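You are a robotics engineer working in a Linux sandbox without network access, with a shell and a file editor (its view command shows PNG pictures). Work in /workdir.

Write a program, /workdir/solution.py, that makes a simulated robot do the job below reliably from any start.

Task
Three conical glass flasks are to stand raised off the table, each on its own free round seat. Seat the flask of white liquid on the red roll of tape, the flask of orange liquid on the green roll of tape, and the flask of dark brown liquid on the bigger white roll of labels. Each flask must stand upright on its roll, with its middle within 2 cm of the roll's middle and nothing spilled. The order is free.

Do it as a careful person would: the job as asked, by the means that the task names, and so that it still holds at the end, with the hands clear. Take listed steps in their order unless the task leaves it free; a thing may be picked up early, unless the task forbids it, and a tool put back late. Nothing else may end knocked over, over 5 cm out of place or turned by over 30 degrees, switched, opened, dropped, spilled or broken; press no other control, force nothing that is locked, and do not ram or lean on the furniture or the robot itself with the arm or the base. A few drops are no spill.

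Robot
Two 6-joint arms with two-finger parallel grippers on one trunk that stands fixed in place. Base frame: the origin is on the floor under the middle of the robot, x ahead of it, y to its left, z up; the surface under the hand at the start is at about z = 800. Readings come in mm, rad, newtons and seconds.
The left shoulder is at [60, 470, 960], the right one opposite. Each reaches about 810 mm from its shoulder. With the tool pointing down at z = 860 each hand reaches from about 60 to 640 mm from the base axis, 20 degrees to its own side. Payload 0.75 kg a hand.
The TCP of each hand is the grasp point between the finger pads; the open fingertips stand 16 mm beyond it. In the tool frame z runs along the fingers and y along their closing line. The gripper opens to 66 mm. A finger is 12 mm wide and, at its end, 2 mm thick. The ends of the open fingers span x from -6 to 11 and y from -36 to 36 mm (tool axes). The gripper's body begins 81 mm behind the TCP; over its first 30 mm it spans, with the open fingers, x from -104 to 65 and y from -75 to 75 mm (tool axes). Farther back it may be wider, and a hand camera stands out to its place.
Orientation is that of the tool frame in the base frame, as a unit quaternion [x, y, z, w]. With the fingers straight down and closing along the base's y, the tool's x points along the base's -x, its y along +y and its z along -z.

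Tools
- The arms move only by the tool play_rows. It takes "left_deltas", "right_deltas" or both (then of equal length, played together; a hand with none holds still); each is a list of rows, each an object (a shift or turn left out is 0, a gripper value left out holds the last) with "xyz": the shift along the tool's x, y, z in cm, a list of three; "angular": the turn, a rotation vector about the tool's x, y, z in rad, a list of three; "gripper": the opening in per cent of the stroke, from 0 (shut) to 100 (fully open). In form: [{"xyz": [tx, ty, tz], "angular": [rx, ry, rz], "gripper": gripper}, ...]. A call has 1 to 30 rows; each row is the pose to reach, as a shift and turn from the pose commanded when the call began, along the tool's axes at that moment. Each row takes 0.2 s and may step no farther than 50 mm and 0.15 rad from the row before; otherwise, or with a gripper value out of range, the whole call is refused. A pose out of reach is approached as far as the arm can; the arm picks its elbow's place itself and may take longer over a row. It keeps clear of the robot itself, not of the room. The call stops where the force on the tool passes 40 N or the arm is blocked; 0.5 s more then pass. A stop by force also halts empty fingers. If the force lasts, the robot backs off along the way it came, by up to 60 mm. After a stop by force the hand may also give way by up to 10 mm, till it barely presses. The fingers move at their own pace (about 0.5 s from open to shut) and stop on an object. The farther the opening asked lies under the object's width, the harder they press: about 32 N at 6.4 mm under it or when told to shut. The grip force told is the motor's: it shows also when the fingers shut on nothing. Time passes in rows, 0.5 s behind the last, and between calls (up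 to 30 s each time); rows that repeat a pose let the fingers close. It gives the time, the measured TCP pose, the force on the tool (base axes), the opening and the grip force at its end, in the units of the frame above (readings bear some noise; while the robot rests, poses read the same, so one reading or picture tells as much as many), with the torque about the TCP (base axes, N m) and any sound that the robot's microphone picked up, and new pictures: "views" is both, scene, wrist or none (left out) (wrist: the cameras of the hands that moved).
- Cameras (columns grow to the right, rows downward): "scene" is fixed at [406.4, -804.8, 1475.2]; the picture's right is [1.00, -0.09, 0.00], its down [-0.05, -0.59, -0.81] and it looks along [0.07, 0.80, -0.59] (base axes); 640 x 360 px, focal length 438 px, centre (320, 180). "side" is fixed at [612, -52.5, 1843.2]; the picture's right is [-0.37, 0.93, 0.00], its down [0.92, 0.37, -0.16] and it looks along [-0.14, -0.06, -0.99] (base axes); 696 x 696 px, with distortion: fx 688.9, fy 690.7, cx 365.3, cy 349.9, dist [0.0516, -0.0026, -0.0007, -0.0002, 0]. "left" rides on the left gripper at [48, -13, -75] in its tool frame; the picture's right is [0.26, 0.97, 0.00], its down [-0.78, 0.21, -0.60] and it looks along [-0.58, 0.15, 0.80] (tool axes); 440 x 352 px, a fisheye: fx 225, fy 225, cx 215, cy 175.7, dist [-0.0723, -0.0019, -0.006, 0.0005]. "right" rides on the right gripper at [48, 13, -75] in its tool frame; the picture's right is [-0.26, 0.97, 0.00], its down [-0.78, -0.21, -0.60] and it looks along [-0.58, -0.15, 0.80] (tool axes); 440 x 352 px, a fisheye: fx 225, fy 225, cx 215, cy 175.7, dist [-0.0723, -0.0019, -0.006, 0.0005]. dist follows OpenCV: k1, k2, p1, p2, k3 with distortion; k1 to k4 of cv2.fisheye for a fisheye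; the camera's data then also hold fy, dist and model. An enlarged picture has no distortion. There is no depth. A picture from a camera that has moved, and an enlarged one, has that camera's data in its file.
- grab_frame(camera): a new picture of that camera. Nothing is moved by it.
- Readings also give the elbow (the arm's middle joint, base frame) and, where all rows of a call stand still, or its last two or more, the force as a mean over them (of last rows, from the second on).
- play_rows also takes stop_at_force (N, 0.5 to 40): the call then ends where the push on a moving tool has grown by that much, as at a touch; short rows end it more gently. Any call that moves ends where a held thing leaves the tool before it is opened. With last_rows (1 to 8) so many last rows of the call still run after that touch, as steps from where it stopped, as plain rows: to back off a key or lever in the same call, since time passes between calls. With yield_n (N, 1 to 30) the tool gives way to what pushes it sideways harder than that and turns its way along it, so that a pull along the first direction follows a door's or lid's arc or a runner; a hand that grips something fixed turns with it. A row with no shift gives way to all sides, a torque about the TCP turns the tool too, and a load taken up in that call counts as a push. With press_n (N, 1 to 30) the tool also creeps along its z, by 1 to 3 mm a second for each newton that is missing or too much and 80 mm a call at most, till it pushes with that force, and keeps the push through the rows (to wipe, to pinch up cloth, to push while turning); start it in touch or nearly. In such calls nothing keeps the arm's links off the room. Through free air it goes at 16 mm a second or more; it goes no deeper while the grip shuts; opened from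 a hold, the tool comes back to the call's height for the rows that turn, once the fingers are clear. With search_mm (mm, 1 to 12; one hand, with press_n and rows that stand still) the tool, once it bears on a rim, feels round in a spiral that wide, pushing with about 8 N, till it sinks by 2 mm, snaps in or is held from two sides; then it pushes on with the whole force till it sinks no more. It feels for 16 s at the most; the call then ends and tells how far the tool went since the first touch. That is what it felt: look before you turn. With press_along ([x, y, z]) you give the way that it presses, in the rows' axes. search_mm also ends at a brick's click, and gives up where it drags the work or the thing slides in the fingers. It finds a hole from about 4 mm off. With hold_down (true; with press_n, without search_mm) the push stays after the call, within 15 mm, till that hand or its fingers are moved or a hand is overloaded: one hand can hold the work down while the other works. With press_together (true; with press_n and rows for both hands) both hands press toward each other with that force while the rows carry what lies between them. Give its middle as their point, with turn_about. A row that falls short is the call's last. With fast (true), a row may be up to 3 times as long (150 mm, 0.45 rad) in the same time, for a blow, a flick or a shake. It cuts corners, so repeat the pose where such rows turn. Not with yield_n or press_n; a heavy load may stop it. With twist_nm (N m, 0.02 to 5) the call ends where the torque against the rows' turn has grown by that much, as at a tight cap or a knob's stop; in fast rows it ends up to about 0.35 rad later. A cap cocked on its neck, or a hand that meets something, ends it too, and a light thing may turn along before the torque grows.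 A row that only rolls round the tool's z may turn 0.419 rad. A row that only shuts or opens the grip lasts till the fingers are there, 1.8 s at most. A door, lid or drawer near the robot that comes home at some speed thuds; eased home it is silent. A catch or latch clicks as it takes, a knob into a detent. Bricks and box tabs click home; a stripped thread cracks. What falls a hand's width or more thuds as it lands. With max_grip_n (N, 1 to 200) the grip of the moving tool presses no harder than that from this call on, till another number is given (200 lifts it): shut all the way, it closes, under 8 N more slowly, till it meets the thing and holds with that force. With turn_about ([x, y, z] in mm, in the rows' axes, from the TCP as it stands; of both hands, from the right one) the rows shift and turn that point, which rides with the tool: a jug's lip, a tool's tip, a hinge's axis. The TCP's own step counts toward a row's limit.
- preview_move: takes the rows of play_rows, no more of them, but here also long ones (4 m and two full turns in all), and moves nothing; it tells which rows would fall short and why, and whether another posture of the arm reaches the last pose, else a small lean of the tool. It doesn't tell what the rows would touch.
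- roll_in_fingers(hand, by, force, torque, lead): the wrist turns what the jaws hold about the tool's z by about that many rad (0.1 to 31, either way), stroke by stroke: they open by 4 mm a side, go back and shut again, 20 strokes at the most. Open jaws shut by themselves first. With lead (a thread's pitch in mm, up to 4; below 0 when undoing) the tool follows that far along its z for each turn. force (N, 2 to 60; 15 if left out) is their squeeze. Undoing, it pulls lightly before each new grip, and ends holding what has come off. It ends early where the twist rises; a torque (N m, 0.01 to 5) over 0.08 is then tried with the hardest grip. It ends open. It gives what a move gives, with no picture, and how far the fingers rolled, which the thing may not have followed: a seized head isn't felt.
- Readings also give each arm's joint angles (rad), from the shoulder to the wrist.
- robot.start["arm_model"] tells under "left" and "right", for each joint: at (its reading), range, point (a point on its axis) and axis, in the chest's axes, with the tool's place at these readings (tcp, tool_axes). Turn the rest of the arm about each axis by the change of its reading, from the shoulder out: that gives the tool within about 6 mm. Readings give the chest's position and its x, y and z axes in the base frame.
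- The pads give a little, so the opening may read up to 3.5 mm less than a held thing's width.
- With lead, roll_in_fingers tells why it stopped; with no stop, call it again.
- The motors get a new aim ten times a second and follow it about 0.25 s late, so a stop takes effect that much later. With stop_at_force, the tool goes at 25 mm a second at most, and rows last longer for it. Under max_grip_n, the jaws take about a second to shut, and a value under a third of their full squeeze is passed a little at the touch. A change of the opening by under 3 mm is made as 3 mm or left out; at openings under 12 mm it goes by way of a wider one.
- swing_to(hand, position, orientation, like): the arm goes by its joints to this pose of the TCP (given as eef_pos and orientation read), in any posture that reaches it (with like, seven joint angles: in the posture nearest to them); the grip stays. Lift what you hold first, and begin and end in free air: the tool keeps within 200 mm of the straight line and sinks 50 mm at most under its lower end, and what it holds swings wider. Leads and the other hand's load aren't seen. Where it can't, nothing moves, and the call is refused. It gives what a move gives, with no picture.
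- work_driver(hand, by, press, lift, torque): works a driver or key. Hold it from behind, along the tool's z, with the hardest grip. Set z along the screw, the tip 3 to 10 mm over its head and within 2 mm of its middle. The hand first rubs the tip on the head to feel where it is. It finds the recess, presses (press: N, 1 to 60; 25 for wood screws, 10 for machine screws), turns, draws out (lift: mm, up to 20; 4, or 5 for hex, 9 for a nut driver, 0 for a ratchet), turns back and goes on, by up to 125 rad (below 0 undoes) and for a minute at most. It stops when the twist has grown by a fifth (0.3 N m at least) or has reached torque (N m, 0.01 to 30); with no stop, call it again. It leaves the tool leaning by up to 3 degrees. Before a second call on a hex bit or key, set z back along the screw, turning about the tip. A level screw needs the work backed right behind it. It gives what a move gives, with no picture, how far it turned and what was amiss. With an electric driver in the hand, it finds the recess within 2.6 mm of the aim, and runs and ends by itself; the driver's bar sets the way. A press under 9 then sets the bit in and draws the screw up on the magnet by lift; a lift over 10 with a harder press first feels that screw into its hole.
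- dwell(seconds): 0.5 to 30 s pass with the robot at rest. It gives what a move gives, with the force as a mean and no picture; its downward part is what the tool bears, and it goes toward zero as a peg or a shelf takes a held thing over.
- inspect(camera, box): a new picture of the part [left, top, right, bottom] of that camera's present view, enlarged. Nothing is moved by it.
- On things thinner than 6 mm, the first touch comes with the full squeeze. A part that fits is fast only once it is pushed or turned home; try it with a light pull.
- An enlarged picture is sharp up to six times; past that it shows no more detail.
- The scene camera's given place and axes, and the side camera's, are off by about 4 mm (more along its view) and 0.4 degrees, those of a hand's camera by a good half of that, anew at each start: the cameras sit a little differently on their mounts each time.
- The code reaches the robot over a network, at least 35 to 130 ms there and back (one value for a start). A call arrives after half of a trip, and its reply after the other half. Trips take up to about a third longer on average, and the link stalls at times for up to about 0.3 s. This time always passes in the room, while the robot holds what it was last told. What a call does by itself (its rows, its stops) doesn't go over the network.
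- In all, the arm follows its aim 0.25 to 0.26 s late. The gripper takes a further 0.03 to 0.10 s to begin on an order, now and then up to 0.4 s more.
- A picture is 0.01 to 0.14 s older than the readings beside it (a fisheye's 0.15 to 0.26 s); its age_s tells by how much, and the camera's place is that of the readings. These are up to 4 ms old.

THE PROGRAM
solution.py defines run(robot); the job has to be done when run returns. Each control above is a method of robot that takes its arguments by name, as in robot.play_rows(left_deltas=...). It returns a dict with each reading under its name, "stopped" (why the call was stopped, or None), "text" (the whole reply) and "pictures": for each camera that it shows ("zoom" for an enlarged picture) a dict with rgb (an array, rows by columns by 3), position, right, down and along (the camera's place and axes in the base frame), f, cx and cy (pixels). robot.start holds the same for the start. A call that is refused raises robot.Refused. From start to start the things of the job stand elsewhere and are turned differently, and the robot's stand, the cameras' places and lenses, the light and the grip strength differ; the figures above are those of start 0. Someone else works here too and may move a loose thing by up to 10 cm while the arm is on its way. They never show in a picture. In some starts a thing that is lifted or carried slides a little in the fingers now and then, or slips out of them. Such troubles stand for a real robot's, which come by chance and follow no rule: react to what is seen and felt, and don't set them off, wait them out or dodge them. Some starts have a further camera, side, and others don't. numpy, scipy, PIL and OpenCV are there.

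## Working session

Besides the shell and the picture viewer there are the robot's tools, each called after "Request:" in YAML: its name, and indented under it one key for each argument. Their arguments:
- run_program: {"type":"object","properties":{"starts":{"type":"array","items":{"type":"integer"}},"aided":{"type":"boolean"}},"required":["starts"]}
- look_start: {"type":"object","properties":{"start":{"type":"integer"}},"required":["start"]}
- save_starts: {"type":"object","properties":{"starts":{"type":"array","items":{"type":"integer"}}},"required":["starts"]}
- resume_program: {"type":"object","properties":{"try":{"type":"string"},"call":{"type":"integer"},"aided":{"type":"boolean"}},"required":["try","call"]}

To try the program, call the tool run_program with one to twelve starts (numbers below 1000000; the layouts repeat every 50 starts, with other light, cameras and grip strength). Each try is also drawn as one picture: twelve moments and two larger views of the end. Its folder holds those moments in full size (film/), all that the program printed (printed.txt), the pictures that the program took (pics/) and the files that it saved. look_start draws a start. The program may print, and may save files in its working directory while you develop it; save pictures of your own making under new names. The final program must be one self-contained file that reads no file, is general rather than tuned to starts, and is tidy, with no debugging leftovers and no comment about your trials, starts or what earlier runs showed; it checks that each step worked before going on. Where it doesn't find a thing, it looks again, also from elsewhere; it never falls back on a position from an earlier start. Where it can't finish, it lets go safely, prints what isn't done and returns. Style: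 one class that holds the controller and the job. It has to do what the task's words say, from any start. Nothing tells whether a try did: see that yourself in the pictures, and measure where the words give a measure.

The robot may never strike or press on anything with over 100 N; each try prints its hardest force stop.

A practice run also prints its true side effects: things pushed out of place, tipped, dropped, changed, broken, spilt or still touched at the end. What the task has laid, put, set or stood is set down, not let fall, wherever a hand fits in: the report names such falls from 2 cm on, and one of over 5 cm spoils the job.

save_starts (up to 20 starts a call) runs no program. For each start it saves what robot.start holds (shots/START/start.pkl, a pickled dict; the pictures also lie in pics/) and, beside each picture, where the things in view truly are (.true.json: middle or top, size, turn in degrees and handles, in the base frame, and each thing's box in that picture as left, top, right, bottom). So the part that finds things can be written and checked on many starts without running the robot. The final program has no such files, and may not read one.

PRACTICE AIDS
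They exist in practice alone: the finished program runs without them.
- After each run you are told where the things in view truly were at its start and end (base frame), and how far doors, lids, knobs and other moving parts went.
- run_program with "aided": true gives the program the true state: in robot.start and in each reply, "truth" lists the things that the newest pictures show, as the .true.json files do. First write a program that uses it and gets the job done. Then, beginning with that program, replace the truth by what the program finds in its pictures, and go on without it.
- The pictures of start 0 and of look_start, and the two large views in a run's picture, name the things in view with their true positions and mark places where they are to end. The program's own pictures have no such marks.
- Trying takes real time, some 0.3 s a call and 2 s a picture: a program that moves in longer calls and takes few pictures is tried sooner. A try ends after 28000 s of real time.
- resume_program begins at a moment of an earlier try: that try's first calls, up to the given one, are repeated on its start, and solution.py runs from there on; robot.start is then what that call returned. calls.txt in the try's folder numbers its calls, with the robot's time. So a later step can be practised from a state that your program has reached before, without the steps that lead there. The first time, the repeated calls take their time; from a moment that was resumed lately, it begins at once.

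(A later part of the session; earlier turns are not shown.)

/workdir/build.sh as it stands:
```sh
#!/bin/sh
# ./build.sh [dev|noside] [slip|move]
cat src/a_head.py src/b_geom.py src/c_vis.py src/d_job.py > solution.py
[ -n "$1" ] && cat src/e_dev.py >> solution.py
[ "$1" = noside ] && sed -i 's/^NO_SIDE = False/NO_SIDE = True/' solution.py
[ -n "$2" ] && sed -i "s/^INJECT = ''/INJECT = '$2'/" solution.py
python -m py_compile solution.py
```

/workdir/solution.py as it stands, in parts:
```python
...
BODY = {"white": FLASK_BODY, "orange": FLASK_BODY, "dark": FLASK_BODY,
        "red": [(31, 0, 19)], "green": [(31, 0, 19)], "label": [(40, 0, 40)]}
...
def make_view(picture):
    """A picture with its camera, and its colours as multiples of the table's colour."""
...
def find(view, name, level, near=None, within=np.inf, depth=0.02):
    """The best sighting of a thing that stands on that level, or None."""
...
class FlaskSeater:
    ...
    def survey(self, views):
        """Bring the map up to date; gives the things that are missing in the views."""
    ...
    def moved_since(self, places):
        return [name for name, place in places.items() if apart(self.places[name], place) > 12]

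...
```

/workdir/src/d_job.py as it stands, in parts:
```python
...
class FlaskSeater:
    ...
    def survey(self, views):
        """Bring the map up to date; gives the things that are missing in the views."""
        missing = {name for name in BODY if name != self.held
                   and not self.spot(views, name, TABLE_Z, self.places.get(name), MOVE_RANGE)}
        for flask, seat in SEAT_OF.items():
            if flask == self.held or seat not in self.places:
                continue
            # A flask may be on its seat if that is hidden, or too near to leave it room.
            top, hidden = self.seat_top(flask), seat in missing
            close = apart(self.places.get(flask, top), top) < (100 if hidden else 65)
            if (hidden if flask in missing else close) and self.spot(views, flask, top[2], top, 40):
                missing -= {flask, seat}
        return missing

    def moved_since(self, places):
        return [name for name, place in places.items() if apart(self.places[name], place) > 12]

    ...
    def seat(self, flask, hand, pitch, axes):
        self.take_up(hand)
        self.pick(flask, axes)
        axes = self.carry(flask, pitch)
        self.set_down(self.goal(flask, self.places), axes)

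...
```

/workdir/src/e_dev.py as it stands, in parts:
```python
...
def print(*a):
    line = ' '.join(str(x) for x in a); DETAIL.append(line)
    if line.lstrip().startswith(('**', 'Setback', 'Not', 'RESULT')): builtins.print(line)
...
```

Request:
run_program:
  starts: [3332,3334,3335,3337,3338,3339,3340,3342,3343,3344,3345,3346]
  aided: false

```text
start 3332: the program ran to its end; ended at 195 s after 228 calls; force stops 0; side effects: none; picture: runs/022_start3332/film.png
truly, at the start (base frame, mm): conical flask middle [470.0, 150.0, 872.0], turned 180.0 degrees; insulating tape middle [544.0, 279.0, 809.0], turned 129.0 degrees; conical flask middle [470.0, 0.0, 872.0], turned 180.0 degrees; insulating tape middle [637.0, -36.0, 809.0], turned 164.0 degrees; conical flask middle [470.0, -150.0, 872.0], turned 180.0 degrees; label roll middle [656.0, -208.0, 820.0], turned -55.0 degrees; sponge middle [500.0, 890.0, 816.0]; tongs middle [696.0, 715.0, 815.0], turned -175.0 degrees
truly, at the end (base frame, mm): conical flask middle [543.0, 278.0, 891.0], turned -163.0 degrees; insulating tape middle [546.0, 278.0, 809.0], turned 129.0 degrees; conical flask middle [637.0, -35.0, 891.0], turned -177.0 degrees; insulating tape middle [634.0, -38.0, 809.0], turned 164.0 degrees; conical flask middle [655.0, -207.0, 912.0], turned 166.0 degrees; label roll middle [656.0, -208.0, 820.0], turned -55.0 degrees; cross screwdriver middle [600.0, -500.0, 815.0], turned -170.0 degrees; pliers middle [600.0, -428.0, 808.0], turned -5.0 degrees
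Setback of the right hand: the flask has slid in the fingers
All three flasks are seated.

start 3334: the program ran to its end; ended at 143 s after 169 calls; force stops 0; side effects: none; picture: runs/022_start3334/film.png
truly, at the start (base frame, mm): conical flask middle [420.0, 100.0, 872.0], turned -180.0 degrees; insulating tape middle [643.0, 61.0, 809.0], turned -172.0 degrees; conical flask middle [420.0, -50.0, 872.0], turned -180.0 degrees; insulating tape middle [527.0, 30.0, 809.0], turned 68.0 degrees; conical flask middle [420.0, -200.0, 872.0], turned -180.0 degrees; label roll middle [555.0, -99.0, 820.0], turned 11.0 degrees
truly, at the end (base frame, mm): conical flask middle [644.0, 65.0, 891.0], turned 176.0 degrees; insulating tape middle [647.0, 61.0, 809.0], turned -172.0 degrees; conical flask middle [524.0, 28.0, 891.0], turned -158.0 degrees; insulating tape middle [528.0, 31.0, 809.0], turned 68.0 degrees; conical flask middle [555.0, -101.0, 912.0], turned 180.0 degrees; label roll middle [555.0, -99.0, 820.0], turned 11.0 degrees; pliers middle [550.0, -478.0, 808.0], turned -5.0 degrees; cross screwdriver middle [550.0, -550.0, 815.0], turned -170.0 degrees; sponge middle [450.0, 840.0, 816.0]
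All three flasks are seated.

start 3335: the program ran to its end; ended at 194 s after 231 calls; force stops 0; side effects: none; picture: runs/022_start3335/film.png
truly, at the start (base frame, mm): conical flask middle [420.0, 150.0, 872.0], turned 180.0 degrees; insulating tape middle [692.0, 101.0, 809.0], turned -160.0 degrees; conical flask middle [420.0, 0.0, 872.0], turned 180.0 degrees; insulating tape middle [537.0, -85.0, 809.0], turned 49.0 degrees; conical flask middle [420.0, -150.0, 872.0], turned 180.0 degrees; label roll middle [675.0, -101.0, 820.0], turned 85.0 degrees
truly, at the end (base frame, mm): conical flask middle [693.0, 100.0, 891.0], turned 176.0 degrees; insulating tape middle [691.0, 100.0, 809.0], turned -160.0 degrees; conical flask middle [534.0, -83.0, 891.0], turned 161.0 degrees; insulating tape middle [537.0, -84.0, 809.0], turned 48.0 degrees; conical flask middle [676.0, -103.0, 912.0], turned -167.0 degrees; label roll middle [675.0, -101.0, 820.0], turned 85.0 degrees; cross screwdriver middle [550.0, -500.0, 815.0], turned -170.0 degrees; pliers middle [550.0, -428.0, 808.0], turned -5.0 degrees
Setback of the left hand: the things do not stay in place
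All three flasks are seated.

start 3337: the program ran to its end; ended at 139 s after 165 calls; force stops 0; side effects: none; picture: runs/022_start3337/film.png
truly, at the start (base frame, mm): conical flask middle [420.0, 150.0, 872.0], turned -180.0 degrees; insulating tape middle [502.0, 248.0, 809.0], turned 124.0 degrees; conical flask middle [420.0, 0.0, 872.0], turned -180.0 degrees; insulating tape middle [627.0, 24.0, 809.0], turned 58.0 degrees; conical flask middle [420.0, -150.0, 872.0], turned -180.0 degrees; label roll middle [621.0, -101.0, 820.0], turned 147.0 degrees
truly, at the end (base frame, mm): conical flask middle [503.0, 247.0, 891.0], turned -165.0 degrees; insulating tape middle [505.0, 247.0, 809.0], turned 124.0 degrees; conical flask middle [629.0, 22.0, 891.0], turned 170.0 degrees; insulating tape middle [628.0, 20.0, 809.0], turned 57.0 degrees; conical flask middle [619.0, -103.0, 912.0], turned -176.0 degrees; label roll middle [621.0, -101.0, 820.0], turned 147.0 degrees; cross screwdriver middle [550.0, -500.0, 815.0], turned -170.0 degrees; pliers middle [550.0, -428.0, 808.0], turned -5.0 degrees
All three flasks are seated.

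start 3338: the program ran to its end; ended at 167 s after 201 calls; force stops 0; side effects: none; picture: runs/022_start3338/film.png
truly, at the start (base frame, mm): conical flask middle [420.0, 100.0, 872.0], turned -180.0 degrees; insulating tape middle [521.0, 240.0, 809.0], turned 97.0 degrees; conical flask middle [420.0, -50.0, 872.0], turned -180.0 degrees; insulating tape middle [578.0, -1.0, 809.0], turned -115.0 degrees; conical flask middle [420.0, -200.0, 872.0], turned -180.0 degrees; label roll middle [667.0, -239.0, 820.0], turned 34.0 degrees
truly, at the end (base frame, mm): conical flask middle [520.0, 239.0, 891.0], turned -162.0 degrees; insulating tape middle [520.0, 240.0, 809.0], turned 97.0 degrees; conical flask middle [577.0, -4.0, 891.0], turned 168.0 degrees; insulating tape middle [579.0, -1.0, 809.0], turned -116.0 degrees; conical flask middle [674.0, -239.0, 912.0], turned 162.0 degrees; label roll middle [667.0, -239.0, 820.0], turned 34.0 degrees; pliers middle [550.0, -478.0, 808.0], turned -5.0 degrees; cross screwdriver middle [550.0, -550.0, 815.0], turned -170.0 degrees
Setback of the right hand: the flask has slid in the fingers
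All three flasks are seated.

start 3339: the program ran to its end; ended at 143 s after 167 calls; force stops 0; side effects: none; picture: runs/022_start3339/film.png
truly, at the start (base frame, mm): conical flask middle [470.0, 200.0, 872.0], turned -180.0 degrees; insulating tape middle [581.0, 150.0, 809.0], turned 52.0 degrees; conical flask middle [470.0, 50.0, 872.0], turned -180.0 degrees; insulating tape middle [614.0, 5.0, 809.0], turned 36.0 degrees; conical flask middle [470.0, -100.0, 872.0], turned -180.0 degrees; label roll middle [608.0, -150.0, 820.0], turned -164.0 degrees; sponge middle [500.0, 940.0, 816.0]; pliers middle [600.0, -378.0, 808.0], turned -5.0 degrees; tongs middle [695.0, 765.0, 815.0], turned -175.0 degrees
truly, at the end (base frame, mm): conical flask middle [580.0, 150.0, 891.0], turned -178.0 degrees; conical flask middle [617.0, 4.0, 891.0], turned -172.0 degrees; insulating tape middle [613.0, 5.0, 809.0], turned 37.0 degrees; conical flask middle [610.0, -152.0, 912.0], turned 171.0 degrees; label roll middle [608.0, -150.0, 820.0], turned -164.0 degrees; cross screwdriver middle [600.0, -450.0, 815.0], turned -170.0 degrees; pliers middle [600.0, -378.0, 808.0], turned -5.0 degrees
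All three flasks are seated.

start 3340: the program ran to its end; ended at 145 s after 160 calls; force stops 0; side effects: none; picture: runs/022_start3340/film.png
truly, at the start (base frame, mm): conical flask middle [420.0, 150.0, 872.0], turned 180.0 degrees; insulating tape middle [614.0, 103.0, 809.0], turned 114.0 degrees; conical flask middle [420.0, 0.0, 872.0], turned 180.0 degrees; insulating tape middle [530.0, -35.0, 809.0], turned 7.0 degrees; conical flask middle [420.0, -150.0, 872.0], turned 180.0 degrees; label roll middle [595.0, -168.0, 820.0], turned 145.0 degrees; pliers middle [550.0, -428.0, 808.0], turned -5.0 degrees
truly, at the end (base frame, mm): conical flask middle [616.0, 101.0, 891.0], turned 180.0 degrees; insulating tape middle [614.0, 102.0, 809.0], turned 115.0 degrees; conical flask middle [531.0, -31.0, 891.0], turned 172.0 degrees; insulating tape middle [528.0, -34.0, 809.0], turned 7.0 degrees; conical flask middle [593.0, -168.0, 912.0], turned 169.0 degrees; label roll middle [595.0, -168.0, 820.0], turned 145.0 degrees; cross screwdriver middle [550.0, -500.0, 815.0], turned -170.0 degrees; pliers middle [550.0, -428.0, 808.0], turned -5.0 degrees
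All three flasks are seated.

start 3342: the program ran to its end; ended at 146 s after 165 calls; force stops 0; side effects: none; picture: runs/022_start3342/film.png
truly, at the start (base frame, mm): conical flask middle [420.0, 150.0, 872.0], turned -180.0 degrees; insulating tape middle [561.0, 222.0, 809.0], turned 24.0 degrees; conical flask middle [420.0, 0.0, 872.0], turned -180.0 degrees; insulating tape middle [605.0, 28.0, 809.0], turned -149.0 degrees; conical flask middle [420.0, -150.0, 872.0], turned -180.0 degrees; label roll middle [548.0, -179.0, 820.0], turned 144.0 degrees; pliers middle [550.0, -428.0, 808.0], turned -5.0 degrees
truly, at the end (base frame, mm): conical flask middle [558.0, 227.0, 891.0], turned -171.0 degrees; insulating tape middle [562.0, 222.0, 809.0], turned 23.0 degrees; conical flask middle [605.0, 29.0, 891.0], turned 173.0 degrees; conical flask middle [549.0, -178.0, 912.0], turned 170.0 degrees; label roll middle [548.0, -179.0, 820.0], turned 144.0 degrees; cross screwdriver middle [550.0, -500.0, 815.0], turned -170.0 degrees; pliers middle [550.0, -428.0, 808.0], turned -5.0 degrees
All three flasks are seated.

start 3343: the program ran to its end; ended at 237 s after 270 calls; force stops 0; side effects: none; picture: runs/022_start3343/film.png
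truly, at the start (base frame, mm): conical flask middle [420.0, 100.0, 872.0], turned 180.0 degrees; insulating tape middle [612.0, 91.0, 809.0], turned 118.0 degrees; conical flask middle [420.0, -50.0, 872.0], turned 180.0 degrees; insulating tape middle [517.0, 19.0, 809.0], turned 93.0 degrees; conical flask middle [420.0, -200.0, 872.0], turned 180.0 degrees; label roll middle [656.0, -225.0, 820.0], turned 112.0 degrees
truly, at the end (base frame, mm): conical flask middle [612.0, 87.0, 891.0], turned 175.0 degrees; insulating tape middle [613.0, 90.0, 809.0], turned 117.0 degrees; conical flask middle [518.0, 18.0, 891.0], turned -163.0 degrees; conical flask middle [657.0, -227.0, 912.0], turned 168.0 degrees; label roll middle [656.0, -225.0, 820.0], turned 112.0 degrees; pliers middle [550.0, -478.0, 808.0], turned -5.0 degrees; cross screwdriver middle [550.0, -550.0, 815.0], turned -170.0 degrees
Setback of the left hand: the flask has slid in the fingers
Setback of the left hand: the flask has slid in the fingers
Setback of the left hand: the flask has slid in the fingers
All three flasks are seated.

start 3344: the program ran to its end; ended at 139 s after 164 calls; force stops 0; side effects: none; picture: runs/022_start3344/film.png
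truly, at the start (base frame, mm): conical flask middle [420.0, 50.0, 872.0], turned 180.0 degrees; insulating tape middle [555.0, 153.0, 809.0], turned -111.0 degrees; conical flask middle [420.0, -100.0, 872.0], turned 180.0 degrees; insulating tape middle [613.0, -4.0, 809.0], turned 57.0 degrees; conical flask middle [420.0, -250.0, 872.0], turned 180.0 degrees; label roll middle [706.0, -251.0, 820.0], turned -133.0 degrees
truly, at the end (base frame, mm): conical flask middle [554.0, 153.0, 891.0], turned -163.0 degrees; insulating tape middle [554.0, 153.0, 809.0], turned -110.0 degrees; conical flask middle [614.0, -3.0, 891.0], turned 178.0 degrees; insulating tape middle [615.0, -7.0, 809.0], turned 56.0 degrees; conical flask middle [702.0, -248.0, 912.0], turned -178.0 degrees; label roll middle [706.0, -251.0, 820.0], turned -133.0 degrees; pliers middle [550.0, -528.0, 808.0], turned -5.0 degrees; sponge middle [450.0, 790.0, 816.0]; cross screwdriver middle [550.0, -600.0, 815.0], turned -170.0 degrees; tongs middle [646.0, 615.0, 815.0], turned -175.0 degrees
All three flasks are seated.

start 3345: the program ran to its end; ended at 175 s after 203 calls; force stops 0; side effects: none; picture: runs/022_start3345/film.png
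truly, at the start (base frame, mm): conical flask middle [420.0, 150.0, 872.0], turned -180.0 degrees; insulating tape middle [523.0, 220.0, 809.0], turned -12.0 degrees; conical flask middle [420.0, 0.0, 872.0], turned -180.0 degrees; insulating tape middle [554.0, -45.0, 809.0], turned 125.0 degrees; conical flask middle [420.0, -150.0, 872.0], turned -180.0 degrees; label roll middle [679.0, -197.0, 820.0], turned 114.0 degrees; pliers middle [550.0, -428.0, 808.0], turned -5.0 degrees
truly, at the end (base frame, mm): conical flask middle [520.0, 220.0, 891.0], turned -167.0 degrees; insulating tape middle [522.0, 220.0, 809.0], turned -12.0 degrees; conical flask middle [550.0, -45.0, 891.0], turned 170.0 degrees; insulating tape middle [553.0, -47.0, 809.0], turned 126.0 degrees; conical flask middle [680.0, -199.0, 912.0], turned 175.0 degrees; label roll middle [679.0, -197.0, 820.0], turned 114.0 degrees; cross screwdriver middle [550.0, -500.0, 815.0], turned -170.0 degrees; pliers middle [550.0, -428.0, 808.0], turned -5.0 degrees
Setback of the left hand: the flask has slid in the fingers
All three flasks are seated.

start 3346: the program ran to its end; ended at 140 s after 169 calls; force stops 0; side effects: none; picture: runs/022_start3346/film.png
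truly, at the start (base frame, mm): conical flask middle [420.0, 150.0, 872.0], turned 180.0 degrees; insulating tape middle [635.0, 273.0, 809.0], turned -22.0 degrees; conical flask middle [420.0, 0.0, 872.0], turned 180.0 degrees; insulating tape middle [578.0, -83.0, 809.0], turned 68.0 degrees; conical flask middle [420.0, -150.0, 872.0], turned 180.0 degrees; label roll middle [544.0, -255.0, 820.0], turned -5.0 degrees; pliers middle [550.0, -428.0, 808.0], turned -5.0 degrees
truly, at the end (base frame, mm): conical flask middle [636.0, 270.0, 891.0], turned -157.0 degrees; conical flask middle [581.0, -85.0, 891.0], turned 164.0 degrees; insulating tape middle [579.0, -83.0, 809.0], turned 69.0 degrees; conical flask middle [544.0, -258.0, 912.0], turned 162.0 degrees; label roll middle [544.0, -255.0, 820.0], turned -5.0 degrees; cross screwdriver middle [550.0, -500.0, 815.0], turned -170.0 degrees; pliers middle [550.0, -428.0, 808.0], turned -5.0 degrees
All three flasks are seated.
```

Request:
run_program:
  starts: [4447,4448,4449,4405,4409,4416,4436,4410,4402,4418,4429,4413]
  aided: false

```text
start 4447: the program ran to its end; ended at 138 s after 168 calls; force stops 0; side effects: none; picture: runs/023_start4447/film.png
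truly, at the start (base frame, mm): conical flask middle [420.0, 50.0, 872.0], turned 180.0 degrees; insulating tape middle [561.0, 192.0, 809.0], turned -84.0 degrees; conical flask middle [420.0, -100.0, 872.0], turned 180.0 degrees; insulating tape middle [637.0, -110.0, 809.0], turned -162.0 degrees; conical flask middle [420.0, -250.0, 872.0], turned 180.0 degrees; label roll middle [563.0, -317.0, 820.0], turned 2.0 degrees
truly, at the end (base frame, mm): conical flask middle [559.0, 194.0, 891.0], turned -159.0 degrees; insulating tape middle [561.0, 192.0, 809.0], turned -84.0 degrees; conical flask middle [636.0, -112.0, 891.0], turned 177.0 degrees; insulating tape middle [637.0, -109.0, 809.0], turned -162.0 degrees; conical flask middle [564.0, -320.0, 912.0], turned 164.0 degrees; label roll middle [563.0, -317.0, 820.0], turned 2.0 degrees; pliers middle [550.0, -528.0, 808.0], turned -5.0 degrees; cross screwdriver middle [550.0, -600.0, 815.0], turned -170.0 degrees
All three flasks are seated.

start 4448: the program ran to its end; ended at 141 s after 174 calls; force stops 0; side effects: none; picture: runs/023_start4448/film.png
truly, at the start (base frame, mm): conical flask middle [420.0, 150.0, 872.0], turned 180.0 degrees; insulating tape middle [555.0, 197.0, 809.0], turned 169.0 degrees; conical flask middle [420.0, 0.0, 872.0], turned 180.0 degrees; insulating tape middle [643.0, -54.0, 809.0], turned 57.0 degrees; conical flask middle [420.0, -150.0, 872.0], turned 180.0 degrees; label roll middle [577.0, -240.0, 820.0], turned 54.0 degrees; pliers middle [550.0, -428.0, 808.0], turned -5.0 degrees
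truly, at the end (base frame, mm): conical flask middle [553.0, 198.0, 891.0], turned -168.0 degrees; conical flask middle [642.0, -55.0, 891.0], turned -173.0 degrees; conical flask middle [578.0, -239.0, 912.0], turned 162.0 degrees; label roll middle [577.0, -240.0, 820.0], turned 54.0 degrees; cross screwdriver middle [550.0, -500.0, 815.0], turned -170.0 degrees; pliers middle [550.0, -428.0, 808.0], turned -5.0 degrees
All three flasks are seated.

start 4449: the program ran to its end; ended at 169 s after 200 calls; force stops 0; side effects: none; picture: runs/023_start4449/film.png
truly, at the start (base frame, mm): conical flask middle [420.0, 150.0, 872.0], turned 180.0 degrees; insulating tape middle [617.0, 223.0, 809.0], turned -80.0 degrees; conical flask middle [420.0, 0.0, 872.0], turned 180.0 degrees; insulating tape middle [522.0, 81.0, 809.0], turned 146.0 degrees; conical flask middle [420.0, -150.0, 872.0], turned 180.0 degrees; label roll middle [626.0, -221.0, 820.0], turned 2.0 degrees
truly, at the end (base frame, mm): conical flask middle [617.0, 224.0, 891.0], turned -163.0 degrees; insulating tape middle [619.0, 221.0, 809.0], turned -79.0 degrees; conical flask middle [520.0, 78.0, 891.0], turned -167.0 degrees; conical flask middle [628.0, -224.0, 912.0], turned 156.0 degrees; label roll middle [626.0, -221.0, 820.0], turned 2.0 degrees; cross screwdriver middle [550.0, -500.0, 815.0], turned -170.0 degrees; pliers middle [550.0, -428.0, 808.0], turned -5.0 degrees
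Setback of the left hand: the flask has slid in the fingers
All three flasks are seated.

start 4405: the program ran to its end; ended at 132 s after 164 calls; force stops 0; side effects: none; picture: runs/023_start4405/film.png
truly, at the start (base frame, mm): conical flask middle [420.0, 200.0, 872.0], turned -180.0 degrees; insulating tape middle [520.0, 122.0, 809.0], turned 39.0 degrees; conical flask middle [420.0, 50.0, 872.0], turned -180.0 degrees; insulating tape middle [568.0, 33.0, 809.0], turned -179.0 degrees; conical flask middle [420.0, -100.0, 872.0], turned -180.0 degrees; label roll middle [524.0, -74.0, 820.0], turned 101.0 degrees; pliers middle [550.0, -378.0, 808.0], turned -5.0 degrees
truly, at the end (base frame, mm): conical flask middle [519.0, 124.0, 891.0], turned 167.0 degrees; insulating tape middle [521.0, 122.0, 809.0], turned 39.0 degrees; conical flask middle [567.0, 36.0, 891.0], turned -178.0 degrees; insulating tape middle [568.0, 34.0, 809.0], turned -180.0 degrees; conical flask middle [521.0, -74.0, 912.0], turned 169.0 degrees; label roll middle [524.0, -74.0, 820.0], turned 101.0 degrees; cross screwdriver middle [550.0, -450.0, 815.0], turned -170.0 degrees; pliers middle [550.0, -378.0, 808.0], turned -5.0 degrees
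All three flasks are seated.

start 4409: the program ran to its end; ended at 170 s after 203 calls; force stops 0; side effects: none; picture: runs/023_start4409/film.png
truly, at the start (base frame, mm): conical flask middle [420.0, 150.0, 872.0], turned 180.0 degrees; insulating tape middle [598.0, 256.0, 809.0], turned -145.0 degrees; conical flask middle [420.0, 0.0, 872.0], turned 180.0 degrees; insulating tape middle [656.0, 61.0, 809.0], turned 76.0 degrees; conical flask middle [420.0, -150.0, 872.0], turned 180.0 degrees; label roll middle [649.0, -216.0, 820.0], turned -147.0 degrees
truly, at the end (base frame, mm): conical flask middle [597.0, 254.0, 891.0], turned -160.0 degrees; conical flask middle [653.0, 58.0, 891.0], turned 178.0 degrees; conical flask middle [649.0, -219.0, 912.0], turned 168.0 degrees; label roll middle [649.0, -216.0, 820.0], turned -147.0 degrees; cross screwdriver middle [550.0, -500.0, 815.0], turned -170.0 degrees; pliers middle [550.0, -428.0, 808.0], turned -5.0 degrees
Setback of the right hand: the flask has slid in the fingers
All three flasks are seated.

start 4416: the program ran to its end; ended at 181 s after 214 calls; force stops 0; side effects: none; picture: runs/023_start4416/film.png
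truly, at the start (base frame, mm): conical flask middle [420.0, 100.0, 872.0], turned 180.0 degrees; insulating tape middle [544.0, 30.0, 809.0], turned 91.0 degrees; conical flask middle [420.0, -50.0, 872.0], turned 180.0 degrees; insulating tape middle [551.0, -70.0, 809.0], turned -45.0 degrees; conical flask middle [420.0, -200.0, 872.0], turned 180.0 degrees; label roll middle [590.0, -345.0, 820.0], turned -88.0 degrees
truly, at the end (base frame, mm): conical flask middle [543.0, 32.0, 891.0], turned 179.0 degrees; conical flask middle [552.0, -69.0, 891.0], turned -173.0 degrees; insulating tape middle [554.0, -68.0, 809.0], turned -45.0 degrees; conical flask middle [589.0, -346.0, 912.0], turned 158.0 degrees; label roll middle [590.0, -345.0, 820.0], turned -88.0 degrees; pliers middle [550.0, -478.0, 808.0], turned -5.0 degrees; cross screwdriver middle [550.0, -550.0, 815.0], turned -170.0 degrees; sponge middle [450.0, 840.0, 816.0]
Setback of the left hand: the flask has slid in the fingers
Setback of the left hand: stopped in row 5 (left hand): the held thing left the tool; the commanded pose is now the measured one
All three flasks are seated.

start 4436: the program ran to its end; ended at 147 s after 170 calls; force stops 0; side effects: none; picture: runs/023_start4436/film.png
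truly, at the start (base frame, mm): conical flask middle [420.0, 150.0, 872.0], turned 180.0 degrees; insulating tape middle [598.0, 193.0, 809.0], turned -108.0 degrees; conical flask middle [420.0, 0.0, 872.0], turned 180.0 degrees; insulating tape middle [584.0, 56.0, 809.0], turned 144.0 degrees; conical flask middle [420.0, -150.0, 872.0], turned 180.0 degrees; label roll middle [531.0, -62.0, 820.0], turned 0.0 degrees
truly, at the end (base frame, mm): conical flask middle [595.0, 195.0, 891.0], turned -166.0 degrees; conical flask middle [584.0, 59.0, 891.0], turned -164.0 degrees; conical flask middle [536.0, -61.0, 912.0], turned -164.0 degrees; label roll middle [531.0, -62.0, 820.0], turned 0.0 degrees; cross screwdriver middle [550.0, -500.0, 815.0], turned -170.0 degrees; pliers middle [550.0, -428.0, 808.0], turned -5.0 degrees
All three flasks are seated.

start 4410: the program ran to its end; ended at 137 s after 163 calls; force stops 0; side effects: none; picture: runs/023_start4410/film.png
truly, at the start (base frame, mm): conical flask middle [420.0, 150.0, 872.0], turned -180.0 degrees; insulating tape middle [503.0, 250.0, 809.0], turned 34.0 degrees; conical flask middle [420.0, 0.0, 872.0], turned -180.0 degrees; insulating tape middle [532.0, 131.0, 809.0], turned -15.0 degrees; conical flask middle [420.0, -150.0, 872.0], turned -180.0 degrees; label roll middle [615.0, -178.0, 820.0], turned 130.0 degrees
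truly, at the end (base frame, mm): conical flask middle [502.0, 253.0, 891.0], turned -164.0 degrees; insulating tape middle [504.0, 250.0, 809.0], turned 34.0 degrees; conical flask middle [534.0, 126.0, 891.0], turned -164.0 degrees; insulating tape middle [533.0, 130.0, 809.0], turned -15.0 degrees; conical flask middle [615.0, -179.0, 912.0], turned 166.0 degrees; label roll middle [615.0, -178.0, 820.0], turned 130.0 degrees; cross screwdriver middle [550.0, -500.0, 815.0], turned -170.0 degrees; pliers middle [550.0, -428.0, 808.0], turned -5.0 degrees
All three flasks are seated.

start 4402: the program ran to its end; ended at 150 s after 163 calls; force stops 0; side effects: none; picture: runs/023_start4402/film.png
truly, at the start (base frame, mm): conical flask middle [420.0, 150.0, 872.0], turned -180.0 degrees; insulating tape middle [541.0, 105.0, 809.0], turned -140.0 degrees; conical flask middle [420.0, 0.0, 872.0], turned -180.0 degrees; insulating tape middle [610.0, -10.0, 809.0], turned -7.0 degrees; conical flask middle [420.0, -150.0, 872.0], turned -180.0 degrees; label roll middle [661.0, -175.0, 820.0], turned 156.0 degrees; pliers middle [550.0, -428.0, 808.0], turned -5.0 degrees
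truly, at the end (base frame, mm): conical flask middle [541.0, 108.0, 891.0], turned -176.0 degrees; insulating tape middle [543.0, 104.0, 809.0], turned -141.0 degrees; conical flask middle [612.0, -11.0, 891.0], turned 169.0 degrees; insulating tape middle [611.0, -11.0, 809.0], turned -7.0 degrees; conical flask middle [659.0, -175.0, 912.0], turned 171.0 degrees; label roll middle [661.0, -175.0, 820.0], turned 156.0 degrees; cross screwdriver middle [550.0, -500.0, 815.0], turned -170.0 degrees; pliers middle [550.0, -428.0, 808.0], turned -5.0 degrees
All three flasks are seated.

start 4418: the program ran to its end; ended at 234 s after 275 calls; force stops 0; side effects: none; picture: runs/023_start4418/film.png
truly, at the start (base frame, mm): conical flask middle [420.0, 50.0, 872.0], turned -180.0 degrees; insulating tape middle [609.0, 76.0, 809.0], turned 122.0 degrees; conical flask middle [420.0, -100.0, 872.0], turned -180.0 degrees; insulating tape middle [551.0, -28.0, 809.0], turned 70.0 degrees; conical flask middle [420.0, -250.0, 872.0], turned -180.0 degrees; label roll middle [644.0, -149.0, 820.0], turned 165.0 degrees
truly, at the end (base frame, mm): conical flask middle [608.0, 74.0, 891.0], turned -177.0 degrees; conical flask middle [552.0, -28.0, 891.0], turned 174.0 degrees; conical flask middle [642.0, -150.0, 912.0], turned -155.0 degrees; label roll middle [644.0, -149.0, 820.0], turned 165.0 degrees; pliers middle [550.0, -528.0, 808.0], turned -5.0 degrees; cross screwdriver middle [550.0, -600.0, 815.0], turned -170.0 degrees; sponge middle [450.0, 790.0, 816.0]; tongs middle [645.0, 615.0, 815.0], turned -175.0 degrees
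Setback of the right hand: the flask has slid in the fingers
Setback of the right hand: the flask has slid in the fingers
Setback of the right hand: the flask has slid in the fingers
All three flasks are seated.

start 4429: the program ran to its end; ended at 144 s after 169 calls; force stops 0; side effects: none; picture: runs/023_start4429/film.png
truly, at the start (base frame, mm): conical flask middle [420.0, 150.0, 872.0], turned -180.0 degrees; insulating tape middle [664.0, 161.0, 809.0], turned -35.0 degrees; conical flask middle [420.0, 0.0, 872.0], turned -180.0 degrees; insulating tape middle [539.0, 93.0, 809.0], turned 27.0 degrees; conical flask middle [420.0, -150.0, 872.0], turned -180.0 degrees; label roll middle [608.0, -130.0, 820.0], turned 23.0 degrees; pliers middle [550.0, -428.0, 808.0], turned -5.0 degrees
truly, at the end (base frame, mm): conical flask middle [665.0, 155.0, 891.0], turned 169.0 degrees; conical flask middle [537.0, 92.0, 891.0], turned -166.0 degrees; conical flask middle [608.0, -132.0, 912.0], turned 171.0 degrees; label roll middle [608.0, -130.0, 820.0], turned 23.0 degrees; cross screwdriver middle [550.0, -500.0, 815.0], turned -170.0 degrees; pliers middle [550.0, -428.0, 808.0], turned -5.0 degrees
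All three flasks are seated.

start 4413: the program ran to its end; ended at 140 s after 176 calls; force stops 0; side effects: none; picture: runs/023_start4413/film.png
truly, at the start (base frame, mm): conical flask middle [470.0, 100.0, 872.0], turned -180.0 degrees; insulating tape middle [560.0, 173.0, 809.0], turned -81.0 degrees; conical flask middle [470.0, -50.0, 872.0], turned -180.0 degrees; insulating tape middle [657.0, -98.0, 809.0], turned -5.0 degrees; conical flask middle [470.0, -200.0, 872.0], turned -180.0 degrees; label roll middle [641.0, -263.0, 820.0], turned 54.0 degrees
truly, at the end (base frame, mm): conical flask middle [556.0, 173.0, 891.0], turned -168.0 degrees; insulating tape middle [559.0, 174.0, 809.0], turned -81.0 degrees; conical flask middle [657.0, -99.0, 891.0], turned -169.0 degrees; insulating tape middle [654.0, -99.0, 809.0], turned -5.0 degrees; conical flask middle [642.0, -262.0, 912.0], turned 166.0 degrees; label roll middle [641.0, -263.0, 820.0], turned 54.0 degrees; pliers middle [600.0, -478.0, 808.0], turned -5.0 degrees; cross screwdriver middle [600.0, -550.0, 815.0], turned -170.0 degrees
All three flasks are seated.
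```

View /workdir/runs/022_start3335/film.png

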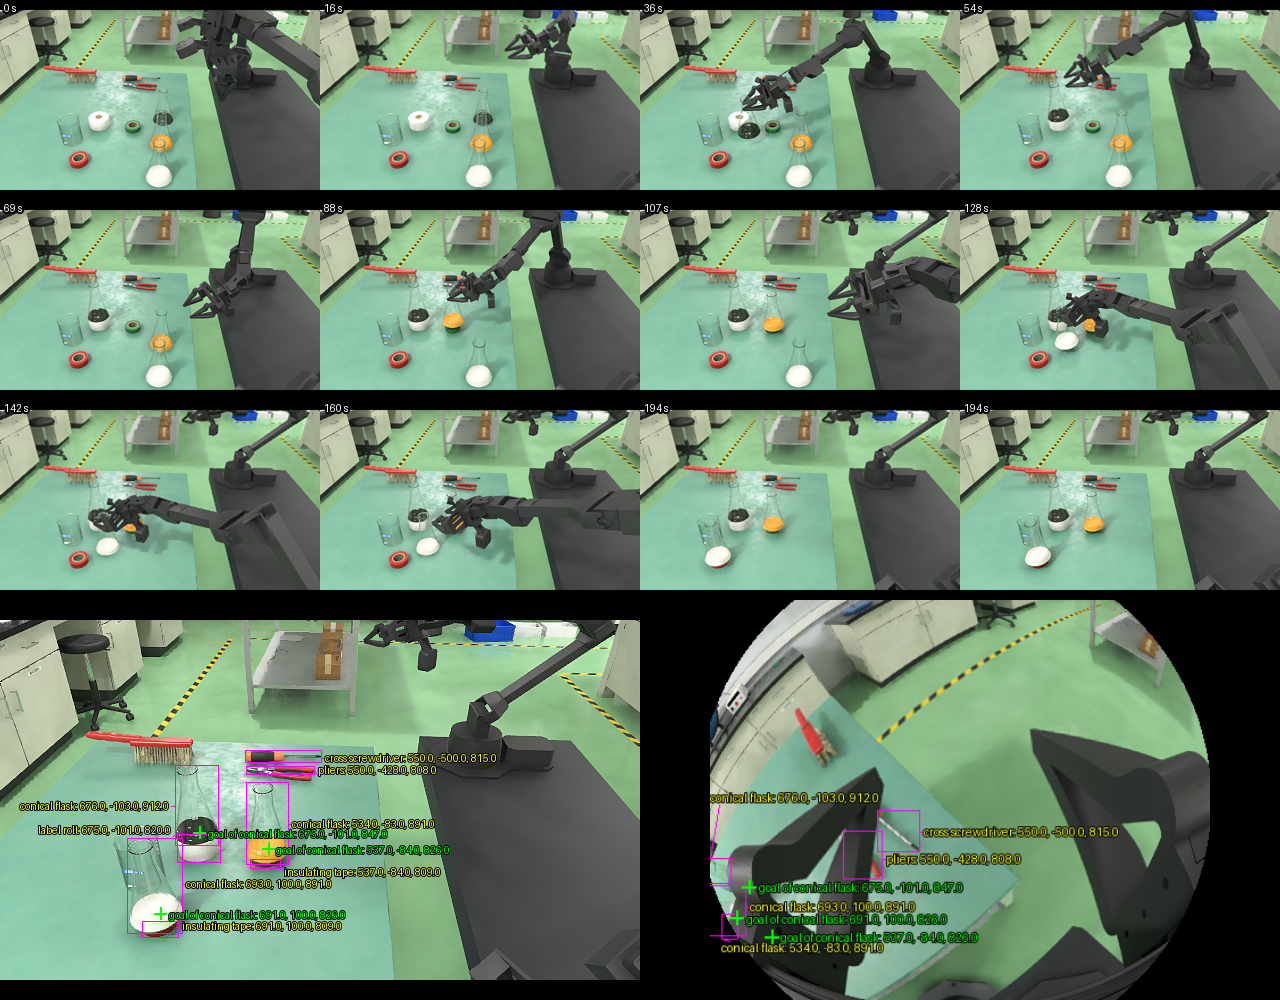

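View /workdir/runs/023_start4416/film.png

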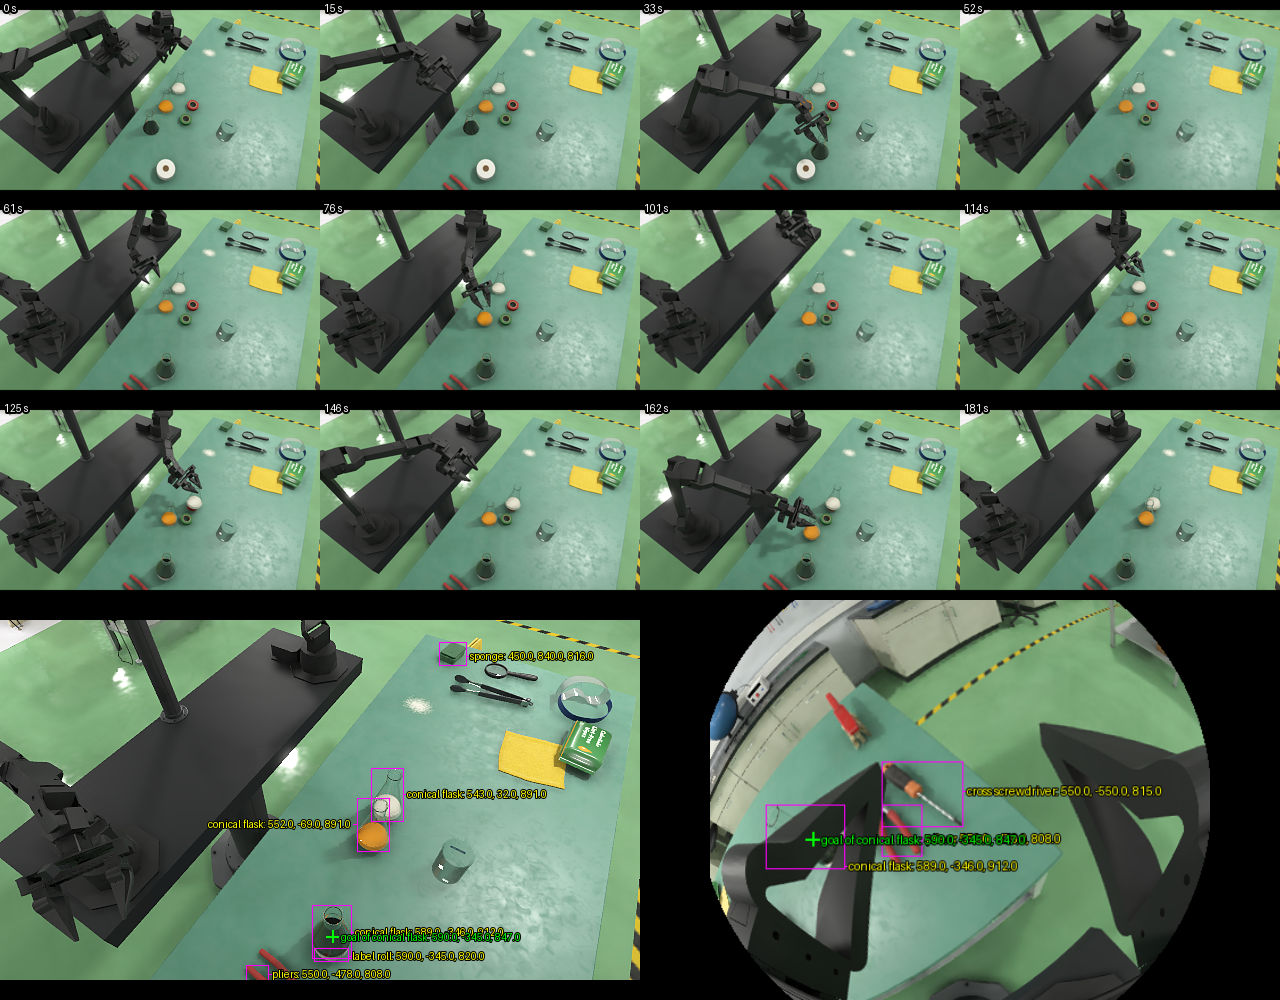

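```bash
cd /workdir && md5sum solution.py && cat > replay.py <<'E'
import sys,glob,json,os,cv2,numpy as np
import solution as S
np.set_printoptions(precision=0,suppress=True,linewidth=200)
d=f'runs/{sys.argv[1]}/pics/'
class J(S.FlaskSeater):
    def __init__(s): s.places={}; s.held=None
def load(f):
    p=json.load(open(f[:-4]+'.json')); p['rgb']=cv2.imread(f)[:,:,::-1]; return p
fs=sorted(glob.glob(d+'*_side.png')+glob.glob(d+'*_scene.png'))
print(json.load(open(fs[2][:-4]+'.json')))
truth={'red':(692,101),'green':(537,-85),'label':(675,-101),'orange':(420,0),'dark':(420,-150)}
for f in fs[2:44]:
    v=S.make_view(load(f)); out=[]
    for n,t in truth.items():
        s=S.find(v,n,800.,np.array([*t,800.]),135.)
        out.append(f"{n}:{'-' if s is None else (s['place'][:2]-t)}"+('' if s is None else f"m{s['merit']:.2f}"))
    print(os.path.basename(f),*out)
E
python3 replay.py 022_start3335
```

```text
c1cfd8407612874c629311622c790170  solution.py
{'position': [588.8, 1.9, 1792.2], 'right': [-0.0016, 1.0, 0.0], 'down': [0.9824, 0.0016, -0.187], 'along': [-0.187, -0.0003, -0.9824], 'f': 765.2, 'cx': 365.3, 'cy': 349.9, 'fy': 767.2, 'dist': [0.0516, -0.0026, -0.0007, -0.0002, 0], 'model': 'radial', 'age_s': 0.109}
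006_side.png red:[-1.  4.]m1.95 green:[-1.  5.]m1.82 label:[-2.  5.]m1.89 orange:[-0.  5.]m1.72 dark:[-0.  6.]m1.55
007_scene.png red:[ 8. -4.]m1.83 green:[ 7. -4.]m1.62 label:[ 8. -6.]m1.77 orange:[ 6. -0.]m1.69 dark:[ 6. -1.]m1.57
008_side.png red:[-1.  4.]m1.95 green:[-1.  5.]m1.83 label:[-2.  5.]m1.90 orange:[-0.  5.]m1.72 dark:[-0.  6.]m1.56
009_scene.png red:[ 8. -4.]m1.84 green:[ 7. -4.]m1.62 label:[ 8. -6.]m1.78 orange:[ 6. -0.]m1.69 dark:[ 6. -1.]m1.56
013_side.png red:[-1.  4.]m1.93 green:[-1.  5.]m1.83 label:[-2.  5.]m1.90 orange:[-0.  5.]m1.72 dark:[-0.  6.]m1.56
014_scene.png red:[ 8. -4.]m1.83 green:[ 7. -4.]m1.62 label:[ 8. -6.]m1.78 orange:[ 6. -0.]m1.69 dark:[ 6. -1.]m1.56
017_side.png red:[-1.  4.]m1.93 green:[-1.  5.]m1.84 label:[-2.  5.]m1.90 orange:[-0.  5.]m1.72 dark:[-0.  6.]m1.56
018_scene.png red:[ 8. -4.]m1.82 green:[ 7. -4.]m1.62 label:[ 8. -6.]m1.79 orange:[ 6. -0.]m1.69 dark:[ 6. -1.]m1.56
033_side.png red:[-1.  4.]m1.94 green:[-1.  5.]m1.84 label:[-2.  5.]m1.90 orange:[-0.  5.]m1.71 dark:[-4.  1.]m1.53
034_scene.png red:[ 8. -4.]m1.83 green:[ 7. -4.]m1.62 label:[ 8. -6.]m1.77 orange:[ 6. -0.]m1.69 dark:[ 10. -53.]m1.49
037_side.png red:[-1.  4.]m1.93 green:- label:[-2.  5.]m1.90 orange:[-0.  5.]m1.67 dark:[90. 68.]m1.03
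038_scene.png red:[ 8. -4.]m1.83 green:- label:[ 8. -6.]m1.78 orange:[ 6. -0.]m1.70 dark:[108.  14.]m1.64
041_side.png red:[-1.  4.]m1.93 green:- label:[-2.  5.]m1.85 orange:[0. 6.]m1.35 dark:-
042_scene.png red:[ 8. -4.]m1.82 green:[ 7. -4.]m1.62 label:[ 8. -6.]m1.54 orange:[ 6. -0.]m1.70 dark:-
052_side.png red:[-1.  4.]m1.93 green:[-1.  5.]m1.45 label:- orange:[-0.  5.]m1.72 dark:-
053_scene.png red:[ 8. -4.]m1.82 green:[ 7. -4.]m1.62 label:[ 8. -7.]m1.27 orange:[ 6. -0.]m1.69 dark:[120.  57.]m1.03
069_side.png red:[-1.  4.]m1.95 green:[-1.  5.]m1.82 label:- orange:[-0.  5.]m1.72 dark:-
070_scene.png red:[ 8. -4.]m1.83 green:[ 7. -4.]m1.62 label:- orange:[ 6. -0.]m1.69 dark:[120.  57.]m1.07
074_side.png red:[-1.  4.]m1.94 green:[-1.  5.]m1.86 label:- orange:[-0.  5.]m1.72 dark:-
075_scene.png red:[ 8. -4.]m1.83 green:[ 7. -4.]m1.62 label:- orange:[ 6. -0.]m1.69 dark:[120.  57.]m1.08
078_side.png red:[-1.  4.]m1.94 green:[-1.  5.]m1.84 label:- orange:[-0.  5.]m1.72 dark:-
079_scene.png red:[ 8. -4.]m1.82 green:[ 7. -4.]m1.62 label:- orange:[ 6. -0.]m1.69 dark:[120.  57.]m1.08
092_side.png red:[-1.  4.]m1.95 green:[-1.  5.]m1.84 label:- orange:[-0.  5.]m1.56 dark:-
093_scene.png red:[ 8. -4.]m1.83 green:[ 7. -4.]m1.62 label:- orange:[ 10. -19.]m1.81 dark:[120.  57.]m1.08
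096_side.png red:[-1.  4.]m1.95 green:[-1.  5.]m1.85 label:- orange:[39. 11.]m1.52 dark:-
097_scene.png red:[ 8. -4.]m1.84 green:[ 7. -4.]m1.62 label:- orange:[ 49. -12.]m1.78 dark:[118.  56.]m1.08
100_side.png red:[-1.  4.]m1.95 green:[-1.  5.]m1.85 label:- orange:[80. 20.]m1.57 dark:-
101_scene.png red:[ 8. -4.]m1.84 green:[ 7. -3.]m1.01 label:- orange:[91. -3.]m1.90 dark:-
110_side.png red:[-1.  4.]m1.94 green:- label:- orange:[112. -82.]m1.49 dark:-
111_scene.png red:[ 8. -4.]m1.84 green:- label:- orange:- dark:-
125_side.png red:[-1.  4.]m1.95 green:- label:- orange:[111. -79.]m1.80 dark:-
126_scene.png red:[ 8. -4.]m1.84 green:- label:- orange:- dark:-
129_side.png red:[-1.  4.]m1.95 green:- label:- orange:[111. -79.]m1.79 dark:-
130_scene.png red:[ 8. -4.]m1.82 green:- label:- orange:- dark:-
133_side.png red:[-1.  4.]m1.95 green:- label:- orange:[111. -79.]m1.79 dark:-
134_scene.png red:[ 8. -4.]m1.82 green:- label:- orange:- dark:-
148_side.png red:[-1.  4.]m1.96 green:- label:- orange:[111. -79.]m1.79 dark:-
149_scene.png red:[ 8. -4.]m1.82 green:- label:- orange:- dark:-
152_side.png red:[-1.  4.]m1.95 green:- label:- orange:[111. -79.]m1.78 dark:-
153_scene.png red:[ 8. -4.]m1.83 green:- label:- orange:- dark:-
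156_side.png red:[-1.  4.]m1.90 green:- label:- orange:[111. -79.]m1.73 dark:-
157_scene.png red:[ 8. -4.]m1.83 green:- label:- orange:- dark:-
```

```bash
cd /workdir && cat > replay2.py <<'E'
import sys,glob,json,os,cv2,numpy as np
import solution as S
np.set_printoptions(precision=0,suppress=True,linewidth=200)
d='runs/022_start3335/pics/'
class J(S.FlaskSeater):
    def __init__(s): s.places={}; s.held=None
def load(f):
    p=json.load(open(f[:-4]+'.json')); p['rgb']=cv2.imread(f)[:,:,::-1]; return p
j=J(); j.places={k:np.array(v,float) for k,v in dict(white=(420,150,800),orange=(533,-78,819),dark=(674,-98,840),red=(691,105,800),green=(536,-80,800),label=(673,-96,800)).items()}
A=sorted(glob.glob(d+'*_side.png')); B=sorted(glob.glob(d+'*_scene.png'))
for a,b in zip(A,B):
    k=int(os.path.basename(a)[:3])
    if not 125<=k<=215: continue
    j.held='white' if k>=148 else None
    old=dict(j.places); V=[S.make_view(load(a)),S.make_view(load(b))]
    m=j.survey(V)
    print(k,'missing',m,[(n,old[n],j.places[n]) for n in j.moved_since(old)])
E
python3 replay2.py
```

```text
125 missing set() [('dark', array([674., -98., 840.]), array([ 683., -107.,  840.]))]
129 missing set() []
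133 missing set() []
148 missing set() []
152 missing set() []
156 missing set() []
160 missing set() []
164 missing {'label'} [('dark', array([ 682., -107.,  840.]), array([ 705., -161.,  800.]))]
168 missing {'label'} []
176 missing set() [('dark', array([ 707., -160.,  800.]), array([ 685., -106.,  840.]))]
191 missing set() []
195 missing set() []
199 missing set() []
215 missing set() []
```

```bash
cd /workdir && cp -r src src_v3 && python3 - <<'E'
p='src/d_job.py'; s=open(p).read()
old='''        missing = {name for name in BODY if name != self.held
'''
new='''        before = dict(self.places)
        missing = {name for name in BODY if name != self.held
'''
assert s.count(old)==1; s=s.replace(old,new)
old='''                missing -= {flask, seat}
'''
new='''                missing -= {flask, seat}
            elif close and self.held and flask in self.rested:
                # Half hidden by the arm, a seated flask can seem to stand behind its seat.
                self.places[flask] = before[flask]
'''
assert s.count(old)==1; s=s.replace(old,new)
open(p,'w').write(s)
E
./build.sh && sed -i "s/s.places={}; s.held=None/s.places={}; s.held=None; s.rested={'dark','orange'}/" replay2.py && python3 replay2.py; grep -n -A20 "def survey" solution.py; awk 'length>100' solution.py | wc -l; md5sum solution.py
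```

```text
125 missing set() [('dark', array([674., -98., 840.]), array([ 683., -107.,  840.]))]
129 missing set() []
133 missing set() []
148 missing set() []
152 missing set() []
156 missing set() []
160 missing set() []
164 missing {'label'} []
168 missing {'label'} []
176 missing set() []
191 missing set() []
195 missing set() []
199 missing set() []
215 missing set() []
657:    def survey(self, views):
658-        """Bring the map up to date; gives the things that are missing in the views."""
659-        before = dict(self.places)
660-        missing = {name for name in BODY if name != self.held
661-                   and not self.spot(views, name, TABLE_Z, self.places.get(name), MOVE_RANGE)}
662-        for flask, seat in SEAT_OF.items():
663-            if flask == self.held or seat not in self.places:
664-                continue
665-            # A flask may be on its seat if that is hidden, or too near to leave it room.
666-            top, hidden = self.seat_top(flask), seat in missing
667-            close = apart(self.places.get(flask, top), top) < (100 if hidden else 65)
668-            if (hidden if flask in missing else close) and self.spot(views, flask, top[2], top, 40):
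669-                missing -= {flask, seat}
670-            elif close and self.held and flask in self.rested:
671-                # Half hidden by the arm, a seated flask can seem to stand behind its seat.
672-                self.places[flask] = before[flask]
673-        return missing
674-
675-    def moved_since(self, places):
676-        return [name for name, place in places.items() if apart(self.places[name], place) > 12]
677-
0
ce996ea7104bbfd2b4e0804d701547dc  solution.py
```

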